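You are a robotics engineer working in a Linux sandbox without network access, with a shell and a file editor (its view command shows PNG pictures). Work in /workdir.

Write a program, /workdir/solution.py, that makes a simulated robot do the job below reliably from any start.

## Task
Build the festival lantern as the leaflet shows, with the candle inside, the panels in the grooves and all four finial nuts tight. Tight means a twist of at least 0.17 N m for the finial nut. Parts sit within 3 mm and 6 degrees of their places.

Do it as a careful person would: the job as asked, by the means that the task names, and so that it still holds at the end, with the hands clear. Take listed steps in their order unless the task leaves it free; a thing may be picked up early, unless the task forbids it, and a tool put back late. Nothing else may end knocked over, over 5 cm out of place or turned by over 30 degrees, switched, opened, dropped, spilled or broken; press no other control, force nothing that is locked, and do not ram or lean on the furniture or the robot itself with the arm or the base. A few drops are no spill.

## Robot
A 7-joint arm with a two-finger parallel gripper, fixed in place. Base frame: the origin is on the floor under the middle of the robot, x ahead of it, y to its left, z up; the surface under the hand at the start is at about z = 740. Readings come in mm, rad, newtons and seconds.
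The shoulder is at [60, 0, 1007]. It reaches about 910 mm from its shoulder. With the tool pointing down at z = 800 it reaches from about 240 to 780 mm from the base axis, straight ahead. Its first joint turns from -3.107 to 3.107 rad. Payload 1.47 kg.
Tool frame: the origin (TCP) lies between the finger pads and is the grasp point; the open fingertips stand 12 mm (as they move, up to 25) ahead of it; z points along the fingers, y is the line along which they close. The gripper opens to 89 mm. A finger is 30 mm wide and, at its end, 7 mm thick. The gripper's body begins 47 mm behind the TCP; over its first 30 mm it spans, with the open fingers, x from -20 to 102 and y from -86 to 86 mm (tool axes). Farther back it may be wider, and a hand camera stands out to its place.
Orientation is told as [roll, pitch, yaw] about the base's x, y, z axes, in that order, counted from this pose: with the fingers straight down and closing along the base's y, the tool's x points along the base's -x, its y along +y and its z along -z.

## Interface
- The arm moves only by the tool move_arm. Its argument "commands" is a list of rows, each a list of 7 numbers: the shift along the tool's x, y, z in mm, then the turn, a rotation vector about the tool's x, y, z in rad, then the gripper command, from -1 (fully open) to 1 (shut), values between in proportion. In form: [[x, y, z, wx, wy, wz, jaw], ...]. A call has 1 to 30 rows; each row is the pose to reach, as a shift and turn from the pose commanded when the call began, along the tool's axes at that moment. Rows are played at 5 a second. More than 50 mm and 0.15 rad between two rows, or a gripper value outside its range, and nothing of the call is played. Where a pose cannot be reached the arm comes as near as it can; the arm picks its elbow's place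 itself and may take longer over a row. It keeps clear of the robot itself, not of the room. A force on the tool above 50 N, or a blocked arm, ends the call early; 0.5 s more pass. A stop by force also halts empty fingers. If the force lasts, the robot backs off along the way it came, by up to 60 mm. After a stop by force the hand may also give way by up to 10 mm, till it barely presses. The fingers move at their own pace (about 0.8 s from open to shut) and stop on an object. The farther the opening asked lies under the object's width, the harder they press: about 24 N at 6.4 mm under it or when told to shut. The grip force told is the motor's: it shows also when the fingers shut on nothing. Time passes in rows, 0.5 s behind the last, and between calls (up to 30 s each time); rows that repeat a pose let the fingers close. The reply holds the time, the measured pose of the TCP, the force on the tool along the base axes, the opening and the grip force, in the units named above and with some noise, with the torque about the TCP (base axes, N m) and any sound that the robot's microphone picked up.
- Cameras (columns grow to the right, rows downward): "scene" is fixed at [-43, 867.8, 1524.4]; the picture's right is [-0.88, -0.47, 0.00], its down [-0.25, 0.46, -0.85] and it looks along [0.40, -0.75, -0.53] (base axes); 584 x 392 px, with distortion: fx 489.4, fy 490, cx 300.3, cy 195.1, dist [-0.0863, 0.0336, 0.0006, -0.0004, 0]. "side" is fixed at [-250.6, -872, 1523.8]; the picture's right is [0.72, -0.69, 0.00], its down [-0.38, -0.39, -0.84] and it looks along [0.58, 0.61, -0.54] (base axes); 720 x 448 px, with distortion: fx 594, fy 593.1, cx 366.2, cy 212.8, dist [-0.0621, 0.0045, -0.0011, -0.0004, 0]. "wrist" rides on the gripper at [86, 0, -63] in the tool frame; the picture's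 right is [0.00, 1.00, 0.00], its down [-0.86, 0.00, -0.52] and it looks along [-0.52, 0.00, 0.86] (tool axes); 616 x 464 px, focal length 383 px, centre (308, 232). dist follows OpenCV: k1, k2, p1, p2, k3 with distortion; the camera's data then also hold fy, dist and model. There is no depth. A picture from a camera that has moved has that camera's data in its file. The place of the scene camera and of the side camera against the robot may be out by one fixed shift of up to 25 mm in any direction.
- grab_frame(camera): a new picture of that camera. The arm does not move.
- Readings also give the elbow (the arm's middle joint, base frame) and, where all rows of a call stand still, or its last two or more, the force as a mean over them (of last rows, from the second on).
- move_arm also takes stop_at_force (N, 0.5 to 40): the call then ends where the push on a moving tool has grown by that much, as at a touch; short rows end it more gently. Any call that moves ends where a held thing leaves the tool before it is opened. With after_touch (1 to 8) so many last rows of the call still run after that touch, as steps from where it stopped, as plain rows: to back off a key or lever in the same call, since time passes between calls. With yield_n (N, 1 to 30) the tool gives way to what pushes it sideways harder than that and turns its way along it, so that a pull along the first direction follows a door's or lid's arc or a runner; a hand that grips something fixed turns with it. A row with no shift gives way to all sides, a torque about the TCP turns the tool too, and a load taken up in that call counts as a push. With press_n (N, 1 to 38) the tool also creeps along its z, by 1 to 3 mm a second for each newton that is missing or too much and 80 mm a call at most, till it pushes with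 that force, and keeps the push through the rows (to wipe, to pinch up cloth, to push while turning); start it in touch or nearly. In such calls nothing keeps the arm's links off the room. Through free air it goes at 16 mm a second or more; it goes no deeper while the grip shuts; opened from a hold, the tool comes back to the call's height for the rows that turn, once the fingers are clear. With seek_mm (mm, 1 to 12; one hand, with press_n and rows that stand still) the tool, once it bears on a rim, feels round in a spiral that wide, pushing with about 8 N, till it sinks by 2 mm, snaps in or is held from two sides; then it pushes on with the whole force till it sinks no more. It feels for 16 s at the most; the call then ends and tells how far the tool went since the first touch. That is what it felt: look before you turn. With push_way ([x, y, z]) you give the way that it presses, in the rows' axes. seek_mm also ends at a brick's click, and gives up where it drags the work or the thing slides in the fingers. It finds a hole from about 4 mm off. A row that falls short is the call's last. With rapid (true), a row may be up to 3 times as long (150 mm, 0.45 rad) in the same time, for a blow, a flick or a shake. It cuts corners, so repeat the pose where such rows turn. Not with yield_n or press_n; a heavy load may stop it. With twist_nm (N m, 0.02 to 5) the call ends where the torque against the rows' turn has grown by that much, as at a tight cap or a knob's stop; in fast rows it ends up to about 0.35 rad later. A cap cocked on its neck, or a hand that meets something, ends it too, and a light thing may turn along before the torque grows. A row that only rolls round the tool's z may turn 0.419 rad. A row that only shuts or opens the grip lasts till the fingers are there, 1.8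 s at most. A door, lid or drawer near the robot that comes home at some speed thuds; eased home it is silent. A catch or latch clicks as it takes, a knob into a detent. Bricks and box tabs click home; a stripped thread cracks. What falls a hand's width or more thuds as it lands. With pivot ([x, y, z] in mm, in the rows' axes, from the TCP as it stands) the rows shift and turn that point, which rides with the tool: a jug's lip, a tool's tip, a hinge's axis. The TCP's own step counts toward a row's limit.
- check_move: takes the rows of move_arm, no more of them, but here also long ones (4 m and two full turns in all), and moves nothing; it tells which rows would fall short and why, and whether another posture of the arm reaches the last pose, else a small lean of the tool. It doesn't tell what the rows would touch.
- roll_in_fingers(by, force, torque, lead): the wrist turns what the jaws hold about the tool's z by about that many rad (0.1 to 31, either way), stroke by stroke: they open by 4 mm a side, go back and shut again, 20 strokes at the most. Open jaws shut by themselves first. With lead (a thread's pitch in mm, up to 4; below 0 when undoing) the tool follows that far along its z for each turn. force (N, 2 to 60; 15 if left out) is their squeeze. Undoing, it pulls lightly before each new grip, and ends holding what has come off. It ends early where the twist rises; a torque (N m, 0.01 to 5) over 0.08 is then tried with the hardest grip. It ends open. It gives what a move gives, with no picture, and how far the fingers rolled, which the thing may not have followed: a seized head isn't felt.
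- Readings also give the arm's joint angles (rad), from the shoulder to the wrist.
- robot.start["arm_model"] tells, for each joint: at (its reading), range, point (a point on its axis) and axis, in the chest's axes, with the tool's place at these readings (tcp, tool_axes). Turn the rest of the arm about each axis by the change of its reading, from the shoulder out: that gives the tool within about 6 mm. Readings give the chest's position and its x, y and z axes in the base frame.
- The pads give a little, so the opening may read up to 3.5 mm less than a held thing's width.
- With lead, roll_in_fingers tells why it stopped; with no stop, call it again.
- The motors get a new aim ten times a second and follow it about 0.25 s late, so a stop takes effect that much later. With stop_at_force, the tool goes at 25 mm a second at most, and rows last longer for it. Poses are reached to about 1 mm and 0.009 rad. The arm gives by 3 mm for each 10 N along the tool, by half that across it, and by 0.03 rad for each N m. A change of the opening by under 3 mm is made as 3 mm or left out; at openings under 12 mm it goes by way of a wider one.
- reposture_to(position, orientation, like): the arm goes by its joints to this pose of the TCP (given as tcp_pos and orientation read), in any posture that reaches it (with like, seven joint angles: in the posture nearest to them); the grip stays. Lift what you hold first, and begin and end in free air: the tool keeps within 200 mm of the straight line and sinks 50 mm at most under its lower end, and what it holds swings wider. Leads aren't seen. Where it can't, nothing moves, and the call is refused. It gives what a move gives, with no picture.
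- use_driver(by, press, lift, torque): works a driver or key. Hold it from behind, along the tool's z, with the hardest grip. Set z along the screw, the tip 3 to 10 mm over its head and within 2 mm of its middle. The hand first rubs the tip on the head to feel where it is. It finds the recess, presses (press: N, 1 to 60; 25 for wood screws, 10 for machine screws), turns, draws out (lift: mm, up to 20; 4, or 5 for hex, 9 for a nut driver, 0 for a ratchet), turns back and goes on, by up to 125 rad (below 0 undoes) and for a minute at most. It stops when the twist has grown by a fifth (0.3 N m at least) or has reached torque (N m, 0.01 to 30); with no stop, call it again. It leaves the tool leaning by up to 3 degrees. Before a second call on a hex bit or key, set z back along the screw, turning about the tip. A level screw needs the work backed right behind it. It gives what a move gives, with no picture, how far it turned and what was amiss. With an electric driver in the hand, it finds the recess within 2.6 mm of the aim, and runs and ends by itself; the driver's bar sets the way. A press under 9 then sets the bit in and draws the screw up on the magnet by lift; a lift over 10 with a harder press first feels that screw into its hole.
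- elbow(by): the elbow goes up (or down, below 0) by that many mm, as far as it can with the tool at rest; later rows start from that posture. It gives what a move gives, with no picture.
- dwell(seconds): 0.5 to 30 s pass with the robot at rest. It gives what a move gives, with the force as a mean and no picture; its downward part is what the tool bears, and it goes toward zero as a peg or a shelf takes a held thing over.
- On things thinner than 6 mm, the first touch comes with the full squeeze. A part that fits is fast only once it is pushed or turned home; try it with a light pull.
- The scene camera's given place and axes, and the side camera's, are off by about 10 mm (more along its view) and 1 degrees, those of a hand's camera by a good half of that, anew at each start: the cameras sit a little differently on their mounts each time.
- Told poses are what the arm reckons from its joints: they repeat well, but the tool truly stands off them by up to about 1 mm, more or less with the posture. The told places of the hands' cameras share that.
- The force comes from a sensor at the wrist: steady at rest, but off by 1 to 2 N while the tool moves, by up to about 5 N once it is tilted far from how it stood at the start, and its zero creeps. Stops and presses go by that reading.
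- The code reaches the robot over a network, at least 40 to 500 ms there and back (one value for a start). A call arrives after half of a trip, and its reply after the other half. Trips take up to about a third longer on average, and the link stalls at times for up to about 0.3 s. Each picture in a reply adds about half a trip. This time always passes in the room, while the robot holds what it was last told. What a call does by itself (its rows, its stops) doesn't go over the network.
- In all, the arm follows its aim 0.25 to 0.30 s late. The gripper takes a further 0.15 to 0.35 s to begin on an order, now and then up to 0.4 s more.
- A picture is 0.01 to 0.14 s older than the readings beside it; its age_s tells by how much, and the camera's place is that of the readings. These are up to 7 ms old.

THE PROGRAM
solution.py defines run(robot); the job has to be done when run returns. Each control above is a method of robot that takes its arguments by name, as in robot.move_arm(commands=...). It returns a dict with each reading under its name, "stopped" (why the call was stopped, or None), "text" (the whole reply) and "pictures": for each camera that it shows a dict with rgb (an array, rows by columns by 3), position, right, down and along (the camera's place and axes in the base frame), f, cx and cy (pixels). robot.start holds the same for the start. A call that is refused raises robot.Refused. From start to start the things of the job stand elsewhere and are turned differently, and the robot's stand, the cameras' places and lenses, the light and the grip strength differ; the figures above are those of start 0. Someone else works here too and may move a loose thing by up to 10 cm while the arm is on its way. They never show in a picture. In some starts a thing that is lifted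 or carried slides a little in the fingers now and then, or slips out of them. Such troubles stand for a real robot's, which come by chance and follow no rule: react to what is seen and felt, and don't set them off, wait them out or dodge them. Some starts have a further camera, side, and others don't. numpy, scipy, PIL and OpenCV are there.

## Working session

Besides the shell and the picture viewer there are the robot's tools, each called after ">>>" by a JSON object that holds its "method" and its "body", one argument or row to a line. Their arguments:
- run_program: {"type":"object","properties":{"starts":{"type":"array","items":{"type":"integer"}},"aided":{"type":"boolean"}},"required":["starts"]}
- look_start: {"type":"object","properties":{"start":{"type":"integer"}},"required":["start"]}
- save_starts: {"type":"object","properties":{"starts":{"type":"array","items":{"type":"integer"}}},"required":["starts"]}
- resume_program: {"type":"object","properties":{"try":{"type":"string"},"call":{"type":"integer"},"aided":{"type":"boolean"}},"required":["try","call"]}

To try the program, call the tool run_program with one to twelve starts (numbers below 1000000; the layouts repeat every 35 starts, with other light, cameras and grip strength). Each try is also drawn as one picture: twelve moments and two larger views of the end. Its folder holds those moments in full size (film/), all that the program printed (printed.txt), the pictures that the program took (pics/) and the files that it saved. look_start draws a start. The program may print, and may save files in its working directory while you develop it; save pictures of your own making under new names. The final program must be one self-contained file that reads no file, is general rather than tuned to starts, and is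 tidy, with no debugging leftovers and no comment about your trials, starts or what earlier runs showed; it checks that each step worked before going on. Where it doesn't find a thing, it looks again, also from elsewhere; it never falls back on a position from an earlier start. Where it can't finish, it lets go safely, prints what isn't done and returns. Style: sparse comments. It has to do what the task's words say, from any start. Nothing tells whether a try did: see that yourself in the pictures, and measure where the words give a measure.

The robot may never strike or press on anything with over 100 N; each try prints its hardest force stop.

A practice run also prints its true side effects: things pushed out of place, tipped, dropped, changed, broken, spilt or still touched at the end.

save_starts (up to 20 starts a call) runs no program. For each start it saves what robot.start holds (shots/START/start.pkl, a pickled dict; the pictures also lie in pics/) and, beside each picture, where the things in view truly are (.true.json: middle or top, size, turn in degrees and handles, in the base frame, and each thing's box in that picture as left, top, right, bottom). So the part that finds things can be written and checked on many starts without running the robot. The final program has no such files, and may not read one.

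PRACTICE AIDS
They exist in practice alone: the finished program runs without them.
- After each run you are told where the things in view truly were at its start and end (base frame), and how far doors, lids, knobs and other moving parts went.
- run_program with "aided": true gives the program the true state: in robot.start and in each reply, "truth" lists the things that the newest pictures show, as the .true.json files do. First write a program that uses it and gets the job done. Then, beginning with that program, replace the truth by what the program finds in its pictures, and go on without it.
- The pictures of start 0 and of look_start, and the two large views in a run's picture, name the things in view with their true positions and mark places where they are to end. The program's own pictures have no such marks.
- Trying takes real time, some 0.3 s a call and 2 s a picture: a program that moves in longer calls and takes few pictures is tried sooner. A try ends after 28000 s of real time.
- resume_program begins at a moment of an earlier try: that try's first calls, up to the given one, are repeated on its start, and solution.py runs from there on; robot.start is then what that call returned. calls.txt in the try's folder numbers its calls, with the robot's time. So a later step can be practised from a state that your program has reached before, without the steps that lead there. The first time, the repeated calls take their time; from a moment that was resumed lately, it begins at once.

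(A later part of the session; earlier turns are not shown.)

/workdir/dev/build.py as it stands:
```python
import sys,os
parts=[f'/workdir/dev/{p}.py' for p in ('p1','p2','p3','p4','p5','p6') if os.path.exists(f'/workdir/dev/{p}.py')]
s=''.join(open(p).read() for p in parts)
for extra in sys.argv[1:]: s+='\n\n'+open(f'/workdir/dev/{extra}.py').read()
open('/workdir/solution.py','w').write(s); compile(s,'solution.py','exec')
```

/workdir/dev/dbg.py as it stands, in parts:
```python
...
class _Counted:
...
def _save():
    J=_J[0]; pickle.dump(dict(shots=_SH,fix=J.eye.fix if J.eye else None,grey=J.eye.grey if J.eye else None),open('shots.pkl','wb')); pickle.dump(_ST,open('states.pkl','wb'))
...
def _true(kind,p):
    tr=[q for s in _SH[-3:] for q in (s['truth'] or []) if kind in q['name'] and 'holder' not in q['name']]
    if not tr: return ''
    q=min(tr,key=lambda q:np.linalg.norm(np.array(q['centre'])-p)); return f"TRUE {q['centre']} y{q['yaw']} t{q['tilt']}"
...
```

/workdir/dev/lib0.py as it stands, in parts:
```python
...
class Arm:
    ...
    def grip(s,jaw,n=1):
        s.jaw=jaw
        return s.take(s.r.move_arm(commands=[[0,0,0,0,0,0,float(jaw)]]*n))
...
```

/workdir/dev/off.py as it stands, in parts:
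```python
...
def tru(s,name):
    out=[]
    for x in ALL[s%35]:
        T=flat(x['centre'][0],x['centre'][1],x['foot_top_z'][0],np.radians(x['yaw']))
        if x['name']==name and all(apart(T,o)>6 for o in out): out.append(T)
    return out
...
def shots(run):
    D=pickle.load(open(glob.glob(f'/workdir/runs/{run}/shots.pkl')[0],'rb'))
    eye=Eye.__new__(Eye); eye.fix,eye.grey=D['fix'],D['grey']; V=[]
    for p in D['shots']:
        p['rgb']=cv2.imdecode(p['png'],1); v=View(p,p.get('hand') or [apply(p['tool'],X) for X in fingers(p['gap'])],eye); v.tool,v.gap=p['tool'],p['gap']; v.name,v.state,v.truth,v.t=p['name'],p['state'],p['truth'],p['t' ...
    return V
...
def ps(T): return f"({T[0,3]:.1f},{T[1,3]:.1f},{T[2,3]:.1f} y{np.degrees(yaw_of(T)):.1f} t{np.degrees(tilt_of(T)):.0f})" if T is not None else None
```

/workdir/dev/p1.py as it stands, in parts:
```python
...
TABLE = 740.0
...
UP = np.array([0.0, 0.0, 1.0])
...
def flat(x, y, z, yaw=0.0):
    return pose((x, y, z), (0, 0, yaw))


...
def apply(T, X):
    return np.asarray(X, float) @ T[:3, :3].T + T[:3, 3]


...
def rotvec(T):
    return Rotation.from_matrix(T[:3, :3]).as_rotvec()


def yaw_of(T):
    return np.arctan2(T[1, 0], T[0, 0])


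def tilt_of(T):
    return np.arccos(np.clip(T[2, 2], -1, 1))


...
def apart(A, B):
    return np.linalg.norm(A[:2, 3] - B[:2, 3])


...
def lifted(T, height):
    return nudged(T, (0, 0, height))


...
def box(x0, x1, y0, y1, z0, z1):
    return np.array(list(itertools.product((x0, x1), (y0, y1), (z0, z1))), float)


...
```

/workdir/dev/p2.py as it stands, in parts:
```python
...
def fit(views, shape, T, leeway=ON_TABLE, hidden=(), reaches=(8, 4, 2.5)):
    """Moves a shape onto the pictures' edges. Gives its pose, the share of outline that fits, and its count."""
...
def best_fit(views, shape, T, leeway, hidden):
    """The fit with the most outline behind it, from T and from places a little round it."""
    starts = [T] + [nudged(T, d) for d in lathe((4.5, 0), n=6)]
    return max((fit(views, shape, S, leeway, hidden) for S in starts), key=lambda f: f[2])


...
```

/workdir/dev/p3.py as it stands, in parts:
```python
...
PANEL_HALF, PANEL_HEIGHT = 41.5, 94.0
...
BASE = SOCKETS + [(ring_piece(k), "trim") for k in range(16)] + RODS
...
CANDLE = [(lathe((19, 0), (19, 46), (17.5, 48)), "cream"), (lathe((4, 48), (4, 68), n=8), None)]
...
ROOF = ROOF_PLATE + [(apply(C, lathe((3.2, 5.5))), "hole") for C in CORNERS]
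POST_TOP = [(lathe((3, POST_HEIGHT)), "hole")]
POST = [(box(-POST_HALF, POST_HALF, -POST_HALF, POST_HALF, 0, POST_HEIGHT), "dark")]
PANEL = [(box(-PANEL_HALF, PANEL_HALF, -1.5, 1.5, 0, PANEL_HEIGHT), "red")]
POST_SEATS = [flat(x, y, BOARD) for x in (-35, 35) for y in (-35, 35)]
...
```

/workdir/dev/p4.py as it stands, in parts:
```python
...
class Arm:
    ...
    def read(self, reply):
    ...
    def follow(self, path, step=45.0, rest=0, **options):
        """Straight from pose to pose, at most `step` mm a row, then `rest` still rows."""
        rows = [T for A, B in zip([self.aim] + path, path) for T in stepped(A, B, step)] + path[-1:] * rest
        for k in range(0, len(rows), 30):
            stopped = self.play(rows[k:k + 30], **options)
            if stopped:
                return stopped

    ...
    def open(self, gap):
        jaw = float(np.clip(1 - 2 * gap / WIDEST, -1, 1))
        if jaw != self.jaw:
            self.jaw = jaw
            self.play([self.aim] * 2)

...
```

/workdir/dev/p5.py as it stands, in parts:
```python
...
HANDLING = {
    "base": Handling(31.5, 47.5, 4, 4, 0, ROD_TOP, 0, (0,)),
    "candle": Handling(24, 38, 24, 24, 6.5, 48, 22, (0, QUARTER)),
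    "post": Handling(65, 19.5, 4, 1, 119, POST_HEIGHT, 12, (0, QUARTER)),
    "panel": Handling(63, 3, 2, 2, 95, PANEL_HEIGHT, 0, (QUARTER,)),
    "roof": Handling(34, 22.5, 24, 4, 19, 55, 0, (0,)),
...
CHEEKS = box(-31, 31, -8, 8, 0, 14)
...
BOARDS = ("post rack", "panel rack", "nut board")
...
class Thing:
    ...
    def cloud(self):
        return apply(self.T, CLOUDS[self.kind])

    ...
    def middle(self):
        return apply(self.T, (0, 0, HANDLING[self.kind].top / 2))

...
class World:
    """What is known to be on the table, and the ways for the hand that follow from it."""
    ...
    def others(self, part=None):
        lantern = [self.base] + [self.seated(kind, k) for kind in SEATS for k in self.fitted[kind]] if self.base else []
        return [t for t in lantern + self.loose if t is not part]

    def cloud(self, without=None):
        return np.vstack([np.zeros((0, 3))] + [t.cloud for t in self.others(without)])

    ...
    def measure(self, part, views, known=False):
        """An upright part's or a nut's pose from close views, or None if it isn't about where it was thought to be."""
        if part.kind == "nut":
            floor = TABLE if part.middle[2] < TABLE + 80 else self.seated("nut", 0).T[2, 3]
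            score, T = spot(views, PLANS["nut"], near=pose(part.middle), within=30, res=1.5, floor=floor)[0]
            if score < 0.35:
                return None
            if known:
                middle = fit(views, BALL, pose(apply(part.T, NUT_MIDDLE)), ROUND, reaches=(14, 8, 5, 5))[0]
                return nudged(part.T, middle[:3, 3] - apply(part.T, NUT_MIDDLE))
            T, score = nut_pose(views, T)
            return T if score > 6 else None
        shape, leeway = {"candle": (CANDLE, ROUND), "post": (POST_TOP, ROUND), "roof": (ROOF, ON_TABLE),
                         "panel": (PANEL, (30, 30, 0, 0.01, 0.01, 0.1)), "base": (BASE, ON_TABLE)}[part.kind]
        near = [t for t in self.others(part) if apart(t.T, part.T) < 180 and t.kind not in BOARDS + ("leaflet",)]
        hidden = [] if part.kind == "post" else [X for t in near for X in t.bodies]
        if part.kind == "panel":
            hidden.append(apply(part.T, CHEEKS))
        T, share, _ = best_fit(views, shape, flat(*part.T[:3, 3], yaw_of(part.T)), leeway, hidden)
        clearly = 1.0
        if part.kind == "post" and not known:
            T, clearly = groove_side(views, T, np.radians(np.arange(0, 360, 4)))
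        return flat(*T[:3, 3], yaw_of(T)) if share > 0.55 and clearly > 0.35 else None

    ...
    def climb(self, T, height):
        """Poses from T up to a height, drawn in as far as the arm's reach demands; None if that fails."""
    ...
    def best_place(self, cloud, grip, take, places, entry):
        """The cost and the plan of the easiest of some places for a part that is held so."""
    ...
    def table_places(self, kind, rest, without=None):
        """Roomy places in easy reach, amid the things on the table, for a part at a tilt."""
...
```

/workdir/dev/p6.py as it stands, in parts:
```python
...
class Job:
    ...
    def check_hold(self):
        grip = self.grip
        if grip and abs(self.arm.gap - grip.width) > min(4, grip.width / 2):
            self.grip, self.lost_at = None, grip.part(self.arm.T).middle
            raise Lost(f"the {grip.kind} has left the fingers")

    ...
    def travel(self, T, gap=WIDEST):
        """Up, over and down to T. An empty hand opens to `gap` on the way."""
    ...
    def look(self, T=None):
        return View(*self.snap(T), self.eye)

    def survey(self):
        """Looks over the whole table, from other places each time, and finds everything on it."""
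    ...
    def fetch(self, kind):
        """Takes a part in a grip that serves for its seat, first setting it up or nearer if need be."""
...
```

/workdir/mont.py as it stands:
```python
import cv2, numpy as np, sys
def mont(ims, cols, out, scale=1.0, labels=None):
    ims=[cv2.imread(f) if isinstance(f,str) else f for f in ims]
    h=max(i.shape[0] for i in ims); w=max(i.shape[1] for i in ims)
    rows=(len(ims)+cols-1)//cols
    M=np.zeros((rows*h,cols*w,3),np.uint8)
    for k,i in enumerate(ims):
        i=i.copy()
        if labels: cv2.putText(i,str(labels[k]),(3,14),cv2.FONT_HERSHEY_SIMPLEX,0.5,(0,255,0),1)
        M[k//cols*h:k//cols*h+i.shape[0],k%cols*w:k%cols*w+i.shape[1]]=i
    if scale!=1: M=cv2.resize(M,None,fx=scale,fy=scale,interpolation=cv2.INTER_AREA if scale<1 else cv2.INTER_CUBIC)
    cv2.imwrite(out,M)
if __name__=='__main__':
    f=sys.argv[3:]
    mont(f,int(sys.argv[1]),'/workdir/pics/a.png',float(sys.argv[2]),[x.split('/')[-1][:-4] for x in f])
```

View /workdir/pics/t1.png

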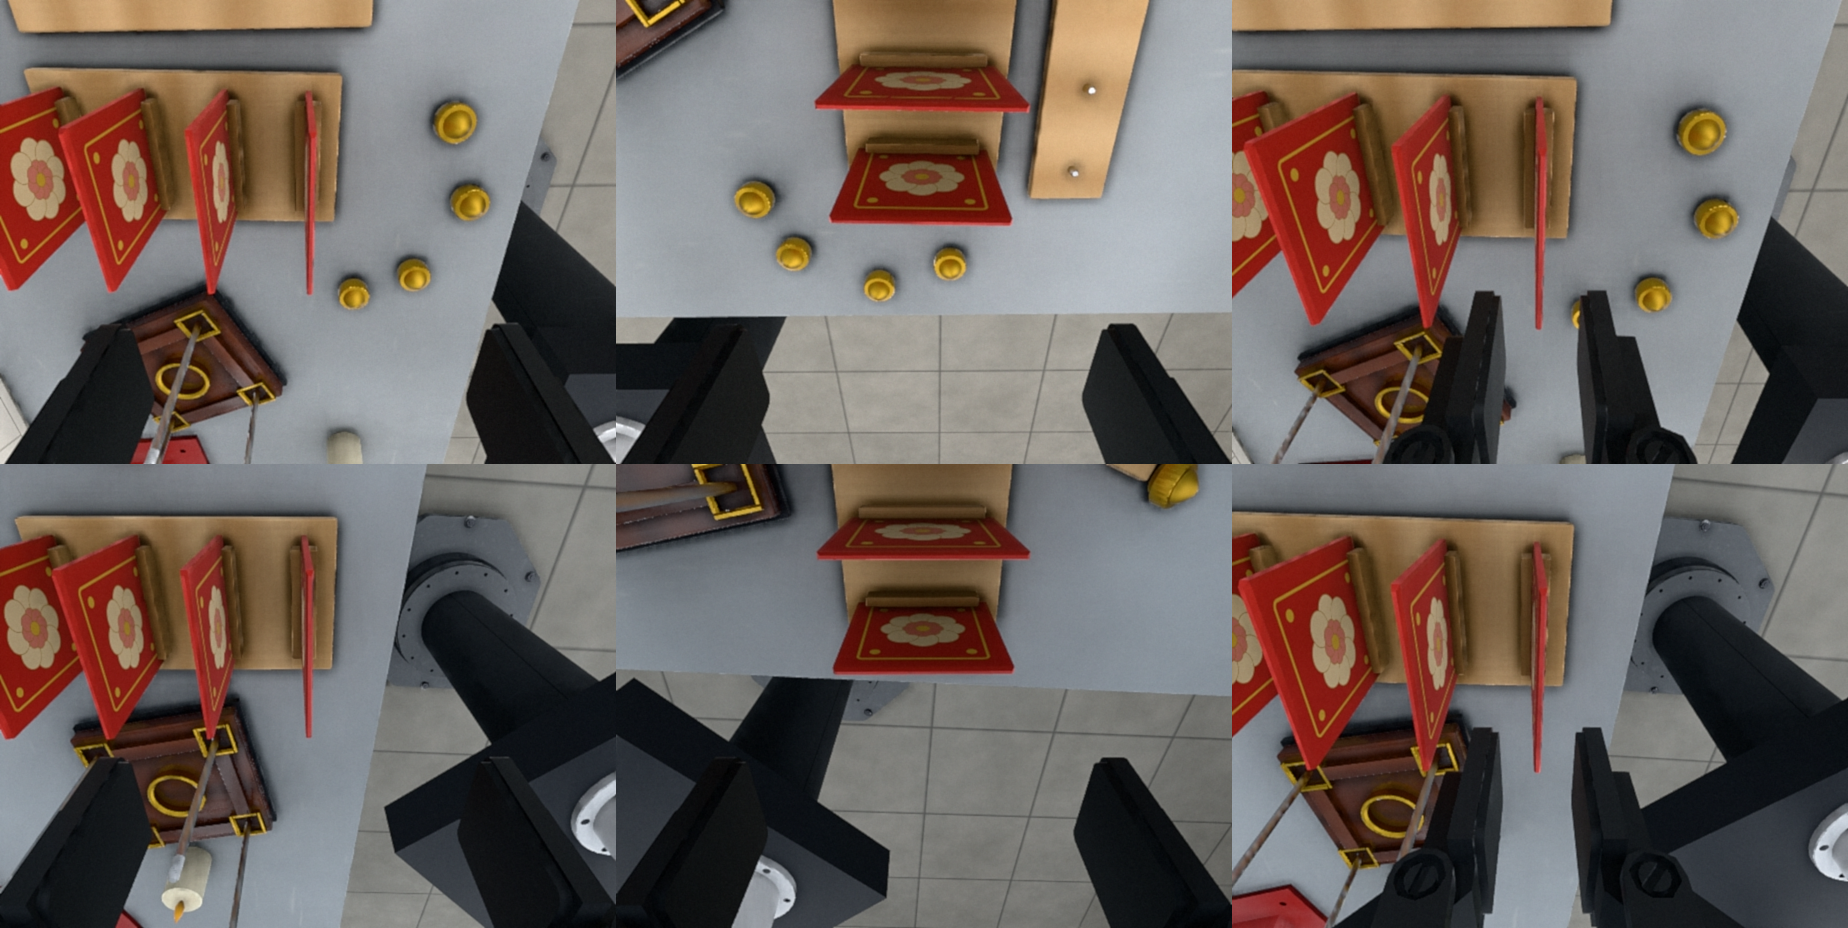

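```bash
cd /workdir; cat > t.py <<'EOF'
exec(open('/workdir/dev/off.py').read())
for run,s in (('015_start1',1),('015_start2',2),('015_start3',3),('015_start6',6),('015_start5',5)):
    V=shots(run)
    print(run,'fix',V[0].eye.fix[:3,3],np.degrees(rotvec(V[0].eye.fix)),[v.name[:3] for v in V][:30])
    # base with z free
    B=V[12].state['base']
    T,share,n=fit(V[7:11],BASE,B,(5,5,5,0,0,.1),reaches=(3,2.5)); print(' base',ps(T),f'{share:.2f}')
    ex=[i for i in range(len(V)-1) if V[i].name=='examine' and V[i+1].name=='examine']
    for i in ex:
        v=V[i]; tgt=v.tool[:3,3]
        L=[(k[0],k[1]) for k in v.state['loose'] if k[0] in('post','panel','roof','candle')]
        if not L: continue
        k,P=min(L,key=lambda t:np.linalg.norm(np.cross(t[1][:3,3]+UP*HANDLING[t[0]].top-tgt,v.tool[:3,2])))
        if np.linalg.norm(np.cross(P[:3,3]+UP*HANDLING[k].top-tgt,v.tool[:3,2]))>10: continue
        shape={'post':POST_TOP,'panel':PANEL,'roof':ROOF,'candle':CANDLE}[k]
        hid=[] if k=='post' else [X for kk,PP in L if PP is not P and apart(P,PP)<180 for X in Thing(kk,PP).bodies]+([apply(P,CHEEKS)] if k=='panel' else [])
        T,share,n=best_fit(V[i:i+2],shape,P,(30,30,6,.02*(k=='panel'),.02*(k=='panel'),.1*(k in('panel','roof'))),hid)
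        print('  ',k,ps(T),f'dz {T[2,3]-P[2,3]:.1f} {share:.2f}',end='\n')
EOF
python3 t.py
```

```text
015_start1 fix [ 2.23 -1.22  6.1 ] [-0.3   0.03 -0.35] ['sur', 'sur', 'sur', 'sur', 'sur', 'sur', 'sur', 'fin', 'fin', 'fin', 'fin', 'tak', 'sur', 'sur', 'sur', 'sur', 'sur', 'sur', 'sur', 'tak', 'exa', 'exa']
 base (593.3,436.2,740.3 y63.1 t0) 0.01
015_start2 fix [-1.04  0.72  6.72] [ 0.1   0.4  -0.96] ['sur', 'sur', 'sur', 'sur', 'sur', 'sur', 'sur', 'fin', 'fin', 'fin', 'fin', 'exa', 'exa', 'tak', 'sur', 'sur', 'sur', 'sur', 'sur', 'sur', 'sur', 'exa', 'exa', 'tak', 'che', 'exa', 'exa', 'tak', 'che', 'exa']
 base (439.0,445.0,740.0 y9.7 t0) 0.93
   candle (208.8,476.8,740.0 y0.0 t0) dz 0.0 0.98
   candle (290.9,523.1,739.7 y0.0 t0) dz -0.3 0.91
   post (170.9,561.8,752.2 y36.5 t0) dz 0.2 1.00
   post (131.5,618.7,751.9 y36.5 t0) dz -0.1 1.00
015_start3 fix [-1.43 -0.36  6.33] [ 0.06 -0.   -0.14] ['sur', 'sur', 'sur', 'sur', 'sur', 'sur', 'sur', 'fin', 'fin', 'fin', 'fin', 'exa', 'exa', 'tak', 'che', 'exa', 'exa', 'tak', 'che', 'exa', 'exa', 'tak', 'che', 'exa', 'exa', 'tak', 'che', 'exa', 'exa', 'tak']
 base (418.6,-96.8,740.1 y80.2 t0) 0.91
   candle (387.2,304.5,740.2 y0.0 t0) dz 0.2 0.98
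   post (304.1,72.4,752.1 y0.0 t0) dz 0.1 1.00
   post (307.1,142.4,751.6 y0.0 t0) dz -0.4 1.00
   post (373.8,69.6,751.3 y0.0 t0) dz -0.7 0.96
   post (377.1,139.0,751.9 y0.0 t0) dz -0.1 1.00
   panel (434.8,-299.6,750.4 y95.1 t1) dz -1.6 0.83
   panel (483.9,-295.2,751.7 y95.5 t1) dz -0.3 0.80
   panel (532.8,-290.4,751.8 y95.5 t3) dz -0.2 0.80
015_start6 fix [ 0.41 10.6   4.15] [-0.22  0.67 -0.27] ['sur', 'sur', 'sur', 'sur', 'sur', 'sur', 'sur', 'fin', 'fin', 'fin', 'fin', 'exa', 'exa', 'tak', 'che', 'exa', 'exa', 'tak', 'che', 'exa', 'exa', 'tak', 'che', 'exa', 'exa', 'tak', 'che', 'exa', 'exa', 'tak']
 base (380.9,291.2,740.1 y58.6 t0) 0.94
   candle (299.8,378.3,740.7 y0.0 t0) dz 0.7 0.96
   post (104.1,476.4,752.0 y32.4 t0) dz -0.0 1.00
   post (164.1,512.2,751.8 y32.4 t0) dz -0.2 1.00
   post (68.2,536.6,751.6 y32.4 t0) dz -0.4 1.00
   post (128.6,572.1,751.5 y32.4 t0) dz -0.5 1.00
   panel (428.7,105.4,750.4 y137.9 t1) dz -1.6 0.87
   panel (461.7,142.3,750.6 y138.3 t2) dz -1.4 0.82
   panel (494.0,178.6,753.5 y138.2 t2) dz 1.5 0.73
   panel (525.1,214.1,749.9 y138.9 t0) dz -2.1 0.81
   roof (333.9,569.8,740.2 y66.7 t0) dz 0.2 0.95
015_start5 fix [-0.03  0.21 11.48] [-0.37  0.54 -0.02] ['sur', 'sur', 'sur', 'sur', 'sur', 'sur', 'sur', 'fin', 'fin', 'fin', 'fin', 'exa', 'exa', 'tak', 'che', 'exa', 'exa', 'tak', 'che', 'exa', 'exa', 'tak', 'che']
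 base (454.0,381.6,740.1 y29.2 t0) 0.95
   candle (290.4,235.8,739.9 y0.0 t0) dz -0.1 0.97
   post (161.5,421.6,751.6 y36.5 t0) dz -0.4 1.00
   post (118.2,476.8,751.0 y36.5 t0) dz -1.0 1.00
```

```bash
cd /workdir; python3 - <<'EOF'
import re
p='dev/p3.py'; s=open(p).read()
s=s.replace('PANEL = [(box(-PANEL_HALF, PANEL_HALF, -1.5, 1.5, 0, PANEL_HEIGHT), "red")]','PANEL = [(box(0.5 - PANEL_HALF, PANEL_HALF - 0.5, -1.5, 1.5, 0, PANEL_HEIGHT - 1.5), "scarlet")]')
open(p,'w').write(s)
p='dev/p5.py'; s=open(p).read()
s=s.replace('"panel": (PANEL, (30, 30, 0, 0.01, 0.01, 0.1))','"panel": (PANEL, (30, 30, 2, 0.02, 0.02, 0.1))')
s=s.replace('''        return flat(*T[:3, 3], yaw_of(T)) if share > 0.55 and clearly > 0.35 else None''','''        return flat(*Thing(part.kind, T).middle[:2], part.T[2, 3], yaw_of(T)) if share > 0.55 and clearly > 0.35 else None''')
open(p,'w').write(s)
EOF
cat > t.py <<'EOF'
exec(open('/workdir/dev/off.py').read())
for run,s in (('019_start0',0),('019_start6',6),('015_start3',3),('015_start6',6)):
    V=shots(run)
    ex=[i for i in range(len(V)-1) if V[i].name=='examine' and V[i+1].name=='examine']
    for i in ex:
        v=V[i]; tgt=v.tool[:3,3]
        W=World(None); S=v.state; W.base=Thing('base',S['base']); W.fitted={k:list(x) for k,x in S['fitted'].items()}; W.loose=[Thing(*t[:2]) for t in S['loose']]
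        L=[t for t in W.loose if t.kind=='panel']
        if not L: continue
        d=lambda t:np.linalg.norm(np.cross(t.T[:3,3]+UP*94-tgt,v.tool[:3,2]))
        part=min(L,key=d)
        if d(part)>10: continue
        near=[t for t in W.others(part) if apart(t.T,part.T)<180 and t.kind not in BOARDS+('leaflet',)]
        hidden=[X for t in near for X in t.bodies]+[apply(part.T,CHEEKS)]
        F,share,n=best_fit(V[i:i+2],PANEL,part.T,(30,30,2,.02,.02,.1),hidden)
        T=W.measure(part,V[i:i+2]); part.T=T
        T2=W.measure(part,[V[i+2]],known=True)
        tr=min(tru(s,'lantern panel'),key=lambda U:apart(U,T))
        print(run,ps(T),f'z{F[2,3]:.1f} t{np.degrees(tilt_of(F)):.1f} {share:.2f} {n}','true',ps(tr),'recheck',ps(T2))
EOF
python3 t.py
```

```text
019_start0 (415.5,-360.3,752.0 y88.3 t0) z751.2 t1.1 0.86 166 true (416.0,-360.0,752.0 y-92.0 t0) recheck (415.8,-359.8,752.0 y88.4 t0)
019_start6 (428.4,104.8,752.0 y138.3 t0) z751.5 t1.2 0.91 172 true (428.0,105.0,752.0 y-42.0 t0) recheck (428.7,104.5,752.0 y138.6 t0)
015_start3 (433.6,-299.7,752.0 y95.1 t0) z751.9 t0.9 0.86 169 true (435.0,-299.0,752.0 y-85.0 t0) recheck (433.6,-299.0,752.0 y95.4 t0)
015_start3 (482.3,-295.1,752.0 y95.7 t0) z753.7 t1.1 0.80 161 true (484.0,-295.0,752.0 y-85.0 t0) recheck (482.6,-295.3,752.0 y95.9 t0)
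015_start3 (530.2,-290.8,752.0 y95.5 t0) z753.6 t2.6 0.82 187 true (534.0,-290.0,752.0 y-85.0 t0) recheck (529.7,-289.1,752.0 y95.4 t0)
015_start6 (428.3,104.8,752.0 y138.1 t0) z752.0 t1.2 0.89 170 true (428.0,105.0,752.0 y-42.0 t0) recheck (428.5,104.8,752.0 y138.5 t0)
015_start6 (460.7,141.2,752.0 y138.7 t0) z753.0 t1.1 0.85 153 true (461.0,142.0,752.0 y-42.0 t0) recheck (460.5,141.1,752.0 y138.9 t0)
015_start6 (492.3,177.0,752.0 y139.0 t0) z753.3 t2.2 0.85 165 true (495.0,179.0,752.0 y-42.0 t0) recheck (492.7,177.1,752.0 y139.0 t0)
015_start6 (525.6,214.5,752.0 y139.0 t0) z752.9 t0.2 0.91 156 true (528.0,216.0,752.0 y-42.0 t0) recheck (527.1,213.1,752.0 y138.8 t0)
```

```bash
cd /workdir; cat > dev/x8.py <<'EOF'
def _panel_test(J):
    W,A=J.world,J.arm
    A.follow(W.climb(A.aim,TABLE+380)); J.survey()
    J.wanted=lambda:'panel'
    J.fetch('panel')
    P=W.best_place(W.cloud(),J.grip,None,[lifted(p,130) for p in W.table_places('panel',0)],0)[1]
    J.travel(P.leave)
    A.open(30); A.open(0)
    try: J.check_hold()
    except Lost: pass
    J.survey()
    J.fetch('panel')
    place=W.table_places('panel',0); P=W.best_place(W.cloud(),J.grip,None,[lifted(p,100) for p in place],0)[1]
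    J.travel(P.leave); J.look(); part=J.grip.part(A.T); L('HELD',ps(part.T),part.middle,_true('panel',part.middle),A.gap)
def run(robot):
    robot=_Counted(robot); J=Job(robot)
    try: _panel_test(J)
    except Exception: print(traceback.format_exc()[-600:]); L(traceback.format_exc())
    _save()
EOF
python3 dev/build.py dbg x8
```

```text
(no output)
```

>>> {"method": "run_program", "body": {
  "starts": [0,6],
  "aided": true
}}

```text
start 0: the program ran to its end; ended at 220 s after 110 calls; force stops 0; side effects: lantern panel0 is still touched; picture: runs/020_start0/film.png
truly, at the start (base frame, mm): lantern base middle [532.0, -158.0, 810.0], turned -65.0 degrees; electric candle middle [382.0, -17.0, 774.0], turned -77.0 degrees; lantern roof middle [608.0, 44.0, 767.0], turned 6.0 degrees; grooved post middle [402.0, 249.0, 802.0], turned -53.0 degrees; grooved post middle [444.0, 193.0, 802.0], turned 37.0 degrees; grooved post middle [346.0, 207.0, 802.0], turned 127.0 degrees; grooved post middle [388.0, 151.0, 802.0], turned -143.0 degrees; lantern panel middle [416.0, -360.0, 799.0], turned -92.0 degrees; lantern panel middle [466.0, -362.0, 799.0], turned -92.0 degrees; lantern panel middle [516.0, -363.0, 799.0], turned -92.0 degrees; lantern panel middle [566.0, -365.0, 799.0], turned -92.0 degrees; finial nut middle [381.0, -240.0, 752.0], turned -67.0 degrees; finial nut middle [302.0, -323.0, 752.0], turned 16.0 degrees; finial nut middle [323.0, -380.0, 752.0], turned 130.0 degrees; finial nut middle [334.0, -259.0, 752.0], turned 106.0 degrees; panel holder middle [492.0, -363.0, 753.0], turned -92.0 degrees
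truly, at the end (base frame, mm): lantern base middle [532.0, -158.0, 810.0], turned -65.0 degrees; electric candle middle [382.0, -17.0, 774.0], turned -77.0 degrees; lantern roof middle [608.0, 44.0, 767.0], turned 6.0 degrees; grooved post middle [402.0, 249.0, 802.0], turned -53.0 degrees; grooved post middle [444.0, 193.0, 802.0], turned 37.0 degrees; grooved post middle [346.0, 207.0, 802.0], turned 127.0 degrees; grooved post middle [388.0, 151.0, 802.0], turned -143.0 degrees; lantern panel middle [667.0, -123.0, 888.0], turned -11.0 degrees; lantern panel middle [465.0, -362.0, 799.0], turned -92.0 degrees; lantern panel middle [515.0, -363.0, 799.0], turned -92.0 degrees; lantern panel middle [565.0, -365.0, 799.0], turned -92.0 degrees; finial nut middle [380.0, -241.0, 752.0], turned -67.0 degrees; finial nut middle [302.0, -323.0, 752.0], turned 16.0 degrees; finial nut middle [323.0, -380.0, 752.0], turned 130.0 degrees; finial nut middle [334.0, -259.0, 752.0], turned 106.0 degrees; leaflet middle [818.0, -157.0, 873.0], turned -94.0 degrees

start 6: the program ran to its end; ended at 200 s after 109 calls; force stops 0; side effects: lantern panel0 is still touched; picture: runs/020_start6/film.png
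truly, at the start (base frame, mm): lantern base middle [381.0, 290.0, 810.0], turned 59.0 degrees; electric candle middle [299.0, 378.0, 774.0], turned -40.0 degrees; lantern roof middle [334.0, 569.0, 767.0], turned -113.0 degrees; grooved post middle [129.0, 572.0, 802.0], turned -59.0 degrees; grooved post middle [165.0, 512.0, 802.0], turned 31.0 degrees; grooved post middle [69.0, 536.0, 802.0], turned 121.0 degrees; grooved post middle [104.0, 476.0, 802.0], turned -149.0 degrees; lantern panel middle [428.0, 105.0, 799.0], turned -42.0 degrees; lantern panel middle [461.0, 142.0, 799.0], turned -42.0 degrees; lantern panel middle [495.0, 179.0, 799.0], turned -42.0 degrees; lantern panel middle [528.0, 216.0, 799.0], turned -42.0 degrees; finial nut middle [581.0, 60.0, 754.0], turned -96.0 degrees; finial nut middle [612.0, 387.0, 752.0], turned 49.0 degrees; finial nut middle [555.0, 424.0, 752.0], turned 137.0 degrees; finial nut middle [636.0, -1.0, 752.0], turned 89.0 degrees; post holder middle [117.0, 524.0, 755.0], turned -59.0 degrees
truly, at the end (base frame, mm): lantern base middle [381.0, 290.0, 810.0], turned 59.0 degrees; electric candle middle [299.0, 378.0, 774.0], turned -40.0 degrees; lantern roof middle [334.0, 569.0, 767.0], turned -113.0 degrees; grooved post middle [129.0, 572.0, 802.0], turned -59.0 degrees; grooved post middle [165.0, 512.0, 802.0], turned 31.0 degrees; grooved post middle [69.0, 536.0, 802.0], turned 121.0 degrees; grooved post middle [104.0, 476.0, 802.0], turned -149.0 degrees; lantern panel middle [602.0, 298.0, 886.0], turned 29.0 degrees; lantern panel middle [461.0, 142.0, 799.0], turned -42.0 degrees; lantern panel middle [495.0, 179.0, 799.0], turned -42.0 degrees; lantern panel middle [528.0, 216.0, 799.0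], turned -42.0 degrees; finial nut middle [581.0, 60.0, 754.0], turned -96.0 degrees; finial nut middle [612.0, 387.0, 752.0], turned 49.0 degrees; finial nut middle [555.0, 424.0, 752.0], turned 137.0 degrees; finial nut middle [636.0, -1.0, 752.0], turned 89.0 degrees; finial holder middle [648.0, 140.0, 750.0], turned -63.0 degrees
```

```bash
cd /workdir; cat runs/020_start0/log.txt | cut -c1-400; echo; cat runs/020_start6/log.txt | cut -c1-400
```

```text
[60s c34] calibrated [2.2 1.1 4.9] [ 0.4 -0.6  0.2]
[60s c34] survey 11 base (531.7,-158.2,740.0 y25.1 t0) leaflet(722,-152) roof(608,42) post rack(395,201) nut board(479,-459) panel rack(491,-363) post(388,152) post(346,208) post(444,194) post(402,250) panel(566,-363) panel(516,-363) panel(466,-363) panel(416,-363) candle(383,-18) nut(335,-261) nut(305,-324) nut(326,-381) nut(383,-240)
[77s c40] examine 13 panel (415.5,-360.2,752.0 y88.3 t0) [ 415.5 -360.2  799. ] TRUE [416.0, -360.0, 799.0] y-92.0 t1
[84s c44]   recheck 14 (415.7,-359.9,752.0 y88.3 t0) 0.3
[93s c47] take panel (415.5,-360.2,831.5 y-91.7 t180) leave (511.3,-114.8,846.5 y25.1 t180) early 0 gap 2.8 grip 21.6
[136s c74]   lantern 21 (531.8,-158.1,740.0 y25.2 t0) d0.2 share 0.95/615
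[156s c86]   locate 25 panel (382.8,-231.6,741.5 y152.4 t90) [ 404.5 -189.9  741.5] TRUE [403.0, -189.0, 749.0] y-28.0 t81
[156s c86] survey 25 base (531.7,-158.2,740.0 y25.1 t0) leaflet(722,-152) roof(608,42) post rack(395,198) nut board(479,-459) panel rack(491,-360) post(388,149) post(346,205) post(444,191) post(402,247) panel(566,-360) panel(516,-360) panel(466,-360) candle(380,-18) nut(335,-258) nut(305,-321) nut(323,-375) nut(380,-240) panel*(383,-232)
[186s c99]   locate 29 panel (425.4,-148.7,740.5 y-28.3 t80) [ 403.4 -189.5  748.4] TRUE [403.0, -189.0, 749.0] y-28.0 t81
[186s c99] examine 29 panel (425.4,-148.7,740.5 y-28.3 t80) [ 403.4 -189.5  748.4] TRUE [403.0, -189.0, 749.0] y-28.0 t81
[207s c106] take panel (387.0,-220.0,761.7 y-118.4 t160) leave (508.2,-108.1,850.5 y-64.9 t120) early 55 gap 82.8 grip 23.6
[219s c110] HELD (667.0,-123.0,840.1 y-11.7 t0) [ 667.2 -123.1  887.1] TRUE [667.0, -123.0, 888.0] y-11.0 t0 82.8

[53s c34] calibrated [ 0.3 10.5  4.2] [-0.2  0.7 -0.2]
[53s c34] survey 11 base (381.0,291.0,740.0 y58.5 t0) leaflet(546,544) roof(335,570) post rack(116,525) nut board(647,141) panel rack(479,162) post(105,477) post(68,536) post(164,514) post(127,573) panel(529,217) panel(496,180) panel(462,144) panel(429,107) candle(299,378) nut(581,63) nut(608,387) nut(554,423) nut(635,0)
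[69s c40] examine 13 panel (428.3,104.9,752.0 y138.2 t0) [428.3 104.9 799. ] TRUE [428.0, 105.0, 799.0] y-42.0 t1
[76s c44]   recheck 14 (428.6,104.6,752.0 y138.5 t0) 0.4
[84s c47] take panel (428.3,104.9,831.5 y-41.8 t180) leave (340.0,316.0,846.5 y58.5 t180) early 0 gap 2.9 grip 25.2
[124s c74]   lantern 21 (380.9,291.1,740.0 y58.6 t0) d0.2 share 0.96/533
[142s c86]   locate 25 panel (600.2,299.8,741.5 y30.5 t90) [624.1 259.3 741.5] TRUE [623.0, 259.0, 741.0] y31.0 t90
[142s c86] survey 25 base (381.0,291.0,740.0 y58.5 t0) leaflet(546,544) roof(335,570) post rack(116,525) nut board(647,141) panel rack(479,162) post(105,477) post(68,536) post(164,514) post(127,573) panel(529,217) panel(496,180) panel(462,144) candle(299,378) nut(581,63) nut(611,387) nut(554,423) nut(635,0) panel*(600,300)
[168s c98]   locate 29 panel (600.4,299.5,741.5 y30.5 t90) [624.3 259.  741.5] TRUE [623.0, 259.0, 741.0] y31.0 t90
[168s c98] examine 29 panel (600.4,299.5,741.5 y30.5 t90) [624.3 259.  741.5] TRUE [623.0, 259.0, 741.0] y31.0 t90
[188s c105] take panel (606.6,289.1,759.4 y120.5 t150) leave (406.6,275.3,848.9 y-31.5 t120) early 56 gap 82.8 grip 27.7
[199s c109] HELD (603.6,297.3,839.9 y28.7 t0) [603.8 297.5 886.9] TRUE [602.0, 298.0, 885.0] y29.0 t179 82.8
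```

View /workdir/runs/020_start0/film.png

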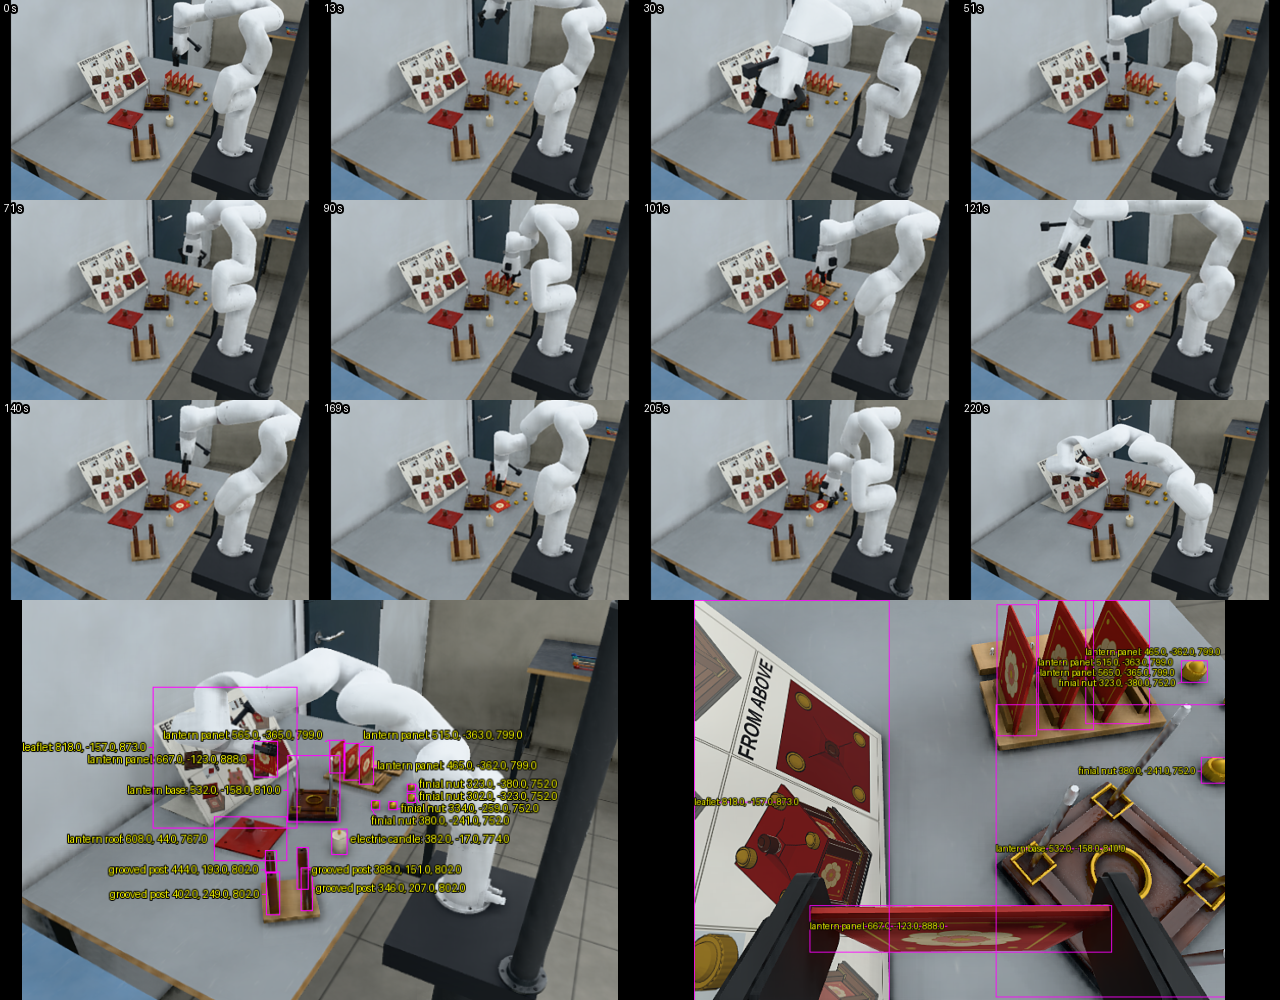

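```bash
cd /workdir; python3 dev/build.py dbg
```

```text
(no output)
```

>>> {"method": "run_program", "body": {
  "starts": [1,9],
  "aided": true
}}

```text
start 1: the program ran to its end; ended at 2757 s after 924 calls; force stops 0; side effects: none; picture: runs/021_start1/film.png
truly, at the start (base frame, mm): lantern base middle [611.0, 446.0, 810.0], turned -116.0 degrees; electric candle middle [509.0, 282.0, 774.0], turned 59.0 degrees; lantern roof middle [462.0, 635.0, 767.0], turned -32.0 degrees; grooved post middle [280.0, 569.0, 802.0], turned -39.0 degrees; grooved post middle [335.0, 525.0, 802.0], turned 51.0 degrees; grooved post middle [236.0, 515.0, 802.0], turned 141.0 degrees; grooved post middle [291.0, 471.0, 802.0], turned -129.0 degrees; lantern panel middle [669.0, 172.0, 799.0], turned -17.0 degrees; lantern panel middle [684.0, 220.0, 799.0], turned -17.0 degrees; lantern panel middle [698.0, 268.0, 799.0], turned -17.0 degrees; lantern panel middle [712.0, 316.0, 799.0], turned -17.0 degrees; finial nut middle [783.0, 30.0, 750.0], turned 114.0 degrees; finial nut middle [515.0, 132.0, 752.0], turned -101.0 degrees; finial nut middle [755.0, 13.0, 752.0], turned 3.0 degrees; finial nut middle [611.0, 69.0, 752.0], turned -72.0 degrees; post holder middle [286.0, 520.0, 755.0], turned -39.0 degrees
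truly, at the end (base frame, mm): lantern base middle [502.0, 410.0, 810.0], turned -116.0 degrees; electric candle middle [503.0, 410.0, 796.0], turned 77.0 degrees; lantern roof middle [503.0, 410.0, 889.0], turned -26.0 degrees; grooved post middle [438.0, 388.0, 812.0], turned -26.0 degrees; grooved post middle [480.0, 475.0, 812.0], turned -116.0 degrees; grooved post middle [524.0, 346.0, 812.0], turned 63.0 degrees; grooved post middle [567.0, 432.0, 812.0], turned 154.0 degrees; lantern panel middle [460.0, 432.0, 814.0], turned 64.0 degrees; lantern panel middle [545.0, 389.0, 814.0], turned 64.0 degrees; lantern panel middle [481.0, 367.0, 814.0], turned -26.0 degrees; lantern panel middle [523.0, 453.0, 814.0], turned 154.0 degrees; finial nut middle [524.0, 346.0, 880.0], turned 149.0 degrees; finial nut middle [438.0, 388.0, 880.0], turned -79.0 degrees; finial nut middle [481.0, 474.0, 880.0], turned 38.0 degrees; finial nut middle [567.0, 432.0, 880.0], turned -79.0 degrees; panel holder middle [690.0, 241.0, 753.0], turned -16.0 degrees
Setback: the roof doesn't go in
Setback: the roof has left the fingers
Setback: a move was stopped in row 3: the held thing left the tool; the commanded pose is now the measured one
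Setback: the nut doesn't get tight
Setback: the nut has left the fingers
Setback: the nut binds before it is down
Setback: the nut binds before it is down
END {'candle': 1, 'post': 4, 'panel': 4, 'roof': 1, 'nut': 4} tight 4 2757s real 4722s cpu 106

start 9: the program ran to its end; ended at 971 s after 590 calls; force stops 0; side effects: none; picture: runs/021_start9/film.png
truly, at the start (base frame, mm): lantern base middle [550.0, 464.0, 810.0], turned -72.0 degrees; electric candle middle [357.0, 364.0, 774.0], turned 21.0 degrees; lantern roof middle [402.0, 643.0, 767.0], turned -172.0 degrees; grooved post middle [256.0, 562.0, 802.0], turned -70.0 degrees; grooved post middle [280.0, 496.0, 802.0], turned 20.0 degrees; grooved post middle [190.0, 538.0, 802.0], turned 110.0 degrees; grooved post middle [214.0, 472.0, 802.0], turned -160.0 degrees; lantern panel middle [599.0, 282.0, 799.0], turned -55.0 degrees; lantern panel middle [640.0, 311.0, 799.0], turned -55.0 degrees; lantern panel middle [680.0, 340.0, 799.0], turned -55.0 degrees; lantern panel middle [721.0, 369.0, 799.0], turned -55.0 degrees; finial nut middle [462.0, 277.0, 752.0], turned 56.0 degrees; finial nut middle [569.0, 97.0, 752.0], turned -35.0 degrees; finial nut middle [743.0, 180.0, 752.0], turned 165.0 degrees; finial nut middle [793.0, 270.0, 752.0], turned -26.0 degrees; post holder middle [235.0, 517.0, 755.0], turned -70.0 degrees
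truly, at the end (base frame, mm): lantern base middle [485.0, 420.0, 810.0], turned -72.0 degrees; electric candle middle [485.0, 420.0, 796.0], turned -36.0 degrees; lantern roof middle [402.0, 643.0, 767.0], turned -172.0 degrees; grooved post middle [424.0, 451.0, 812.0], turned -72.0 degrees; grooved post middle [515.0, 481.0, 812.0], turned -160.0 degrees; grooved post middle [454.0, 360.0, 812.0], turned 17.0 degrees; grooved post middle [545.0, 389.0, 812.0], turned 110.0 degrees; lantern panel middle [499.0, 374.0, 814.0], turned 18.0 degrees; lantern panel middle [470.0, 466.0, 814.0], turned 18.0 degrees; lantern panel middle [440.0, 405.0, 814.0], turned 108.0 degrees; lantern panel middle [379.0, 334.0, 746.0], turned -129.0 degrees; finial nut middle [462.0, 277.0, 752.0], turned 56.0 degrees; finial nut middle [569.0, 97.0, 752.0], turned -35.0 degrees; finial nut middle [743.0, 180.0, 752.0], turned 165.0 degrees; finial nut middle [793.0, 270.0, 752.0], turned -26.0 degrees; post holder middle [235.0, 517.0, 755.0], turned -70.0 degrees
Setback: the panel isn't down in its seat
Setback: the panel isn't where it was
Setback: the fingers didn't get the panel
Setback: the panel doesn't go in
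Setback: the lantern isn't to be seen
Setback: the lantern isn't to be seen
Setback: the lantern isn't to be seen
Setback: the lantern isn't to be seen
Not done: 1 x panel to be fitted, 1 x roof to be fitted, 4 x nut to be fitted, 4 x nut to be tightened
END {'candle': 1, 'post': 4, 'panel': 3, 'roof': 0, 'nut': 0} tight 0 970s real 953s cpu 49
```

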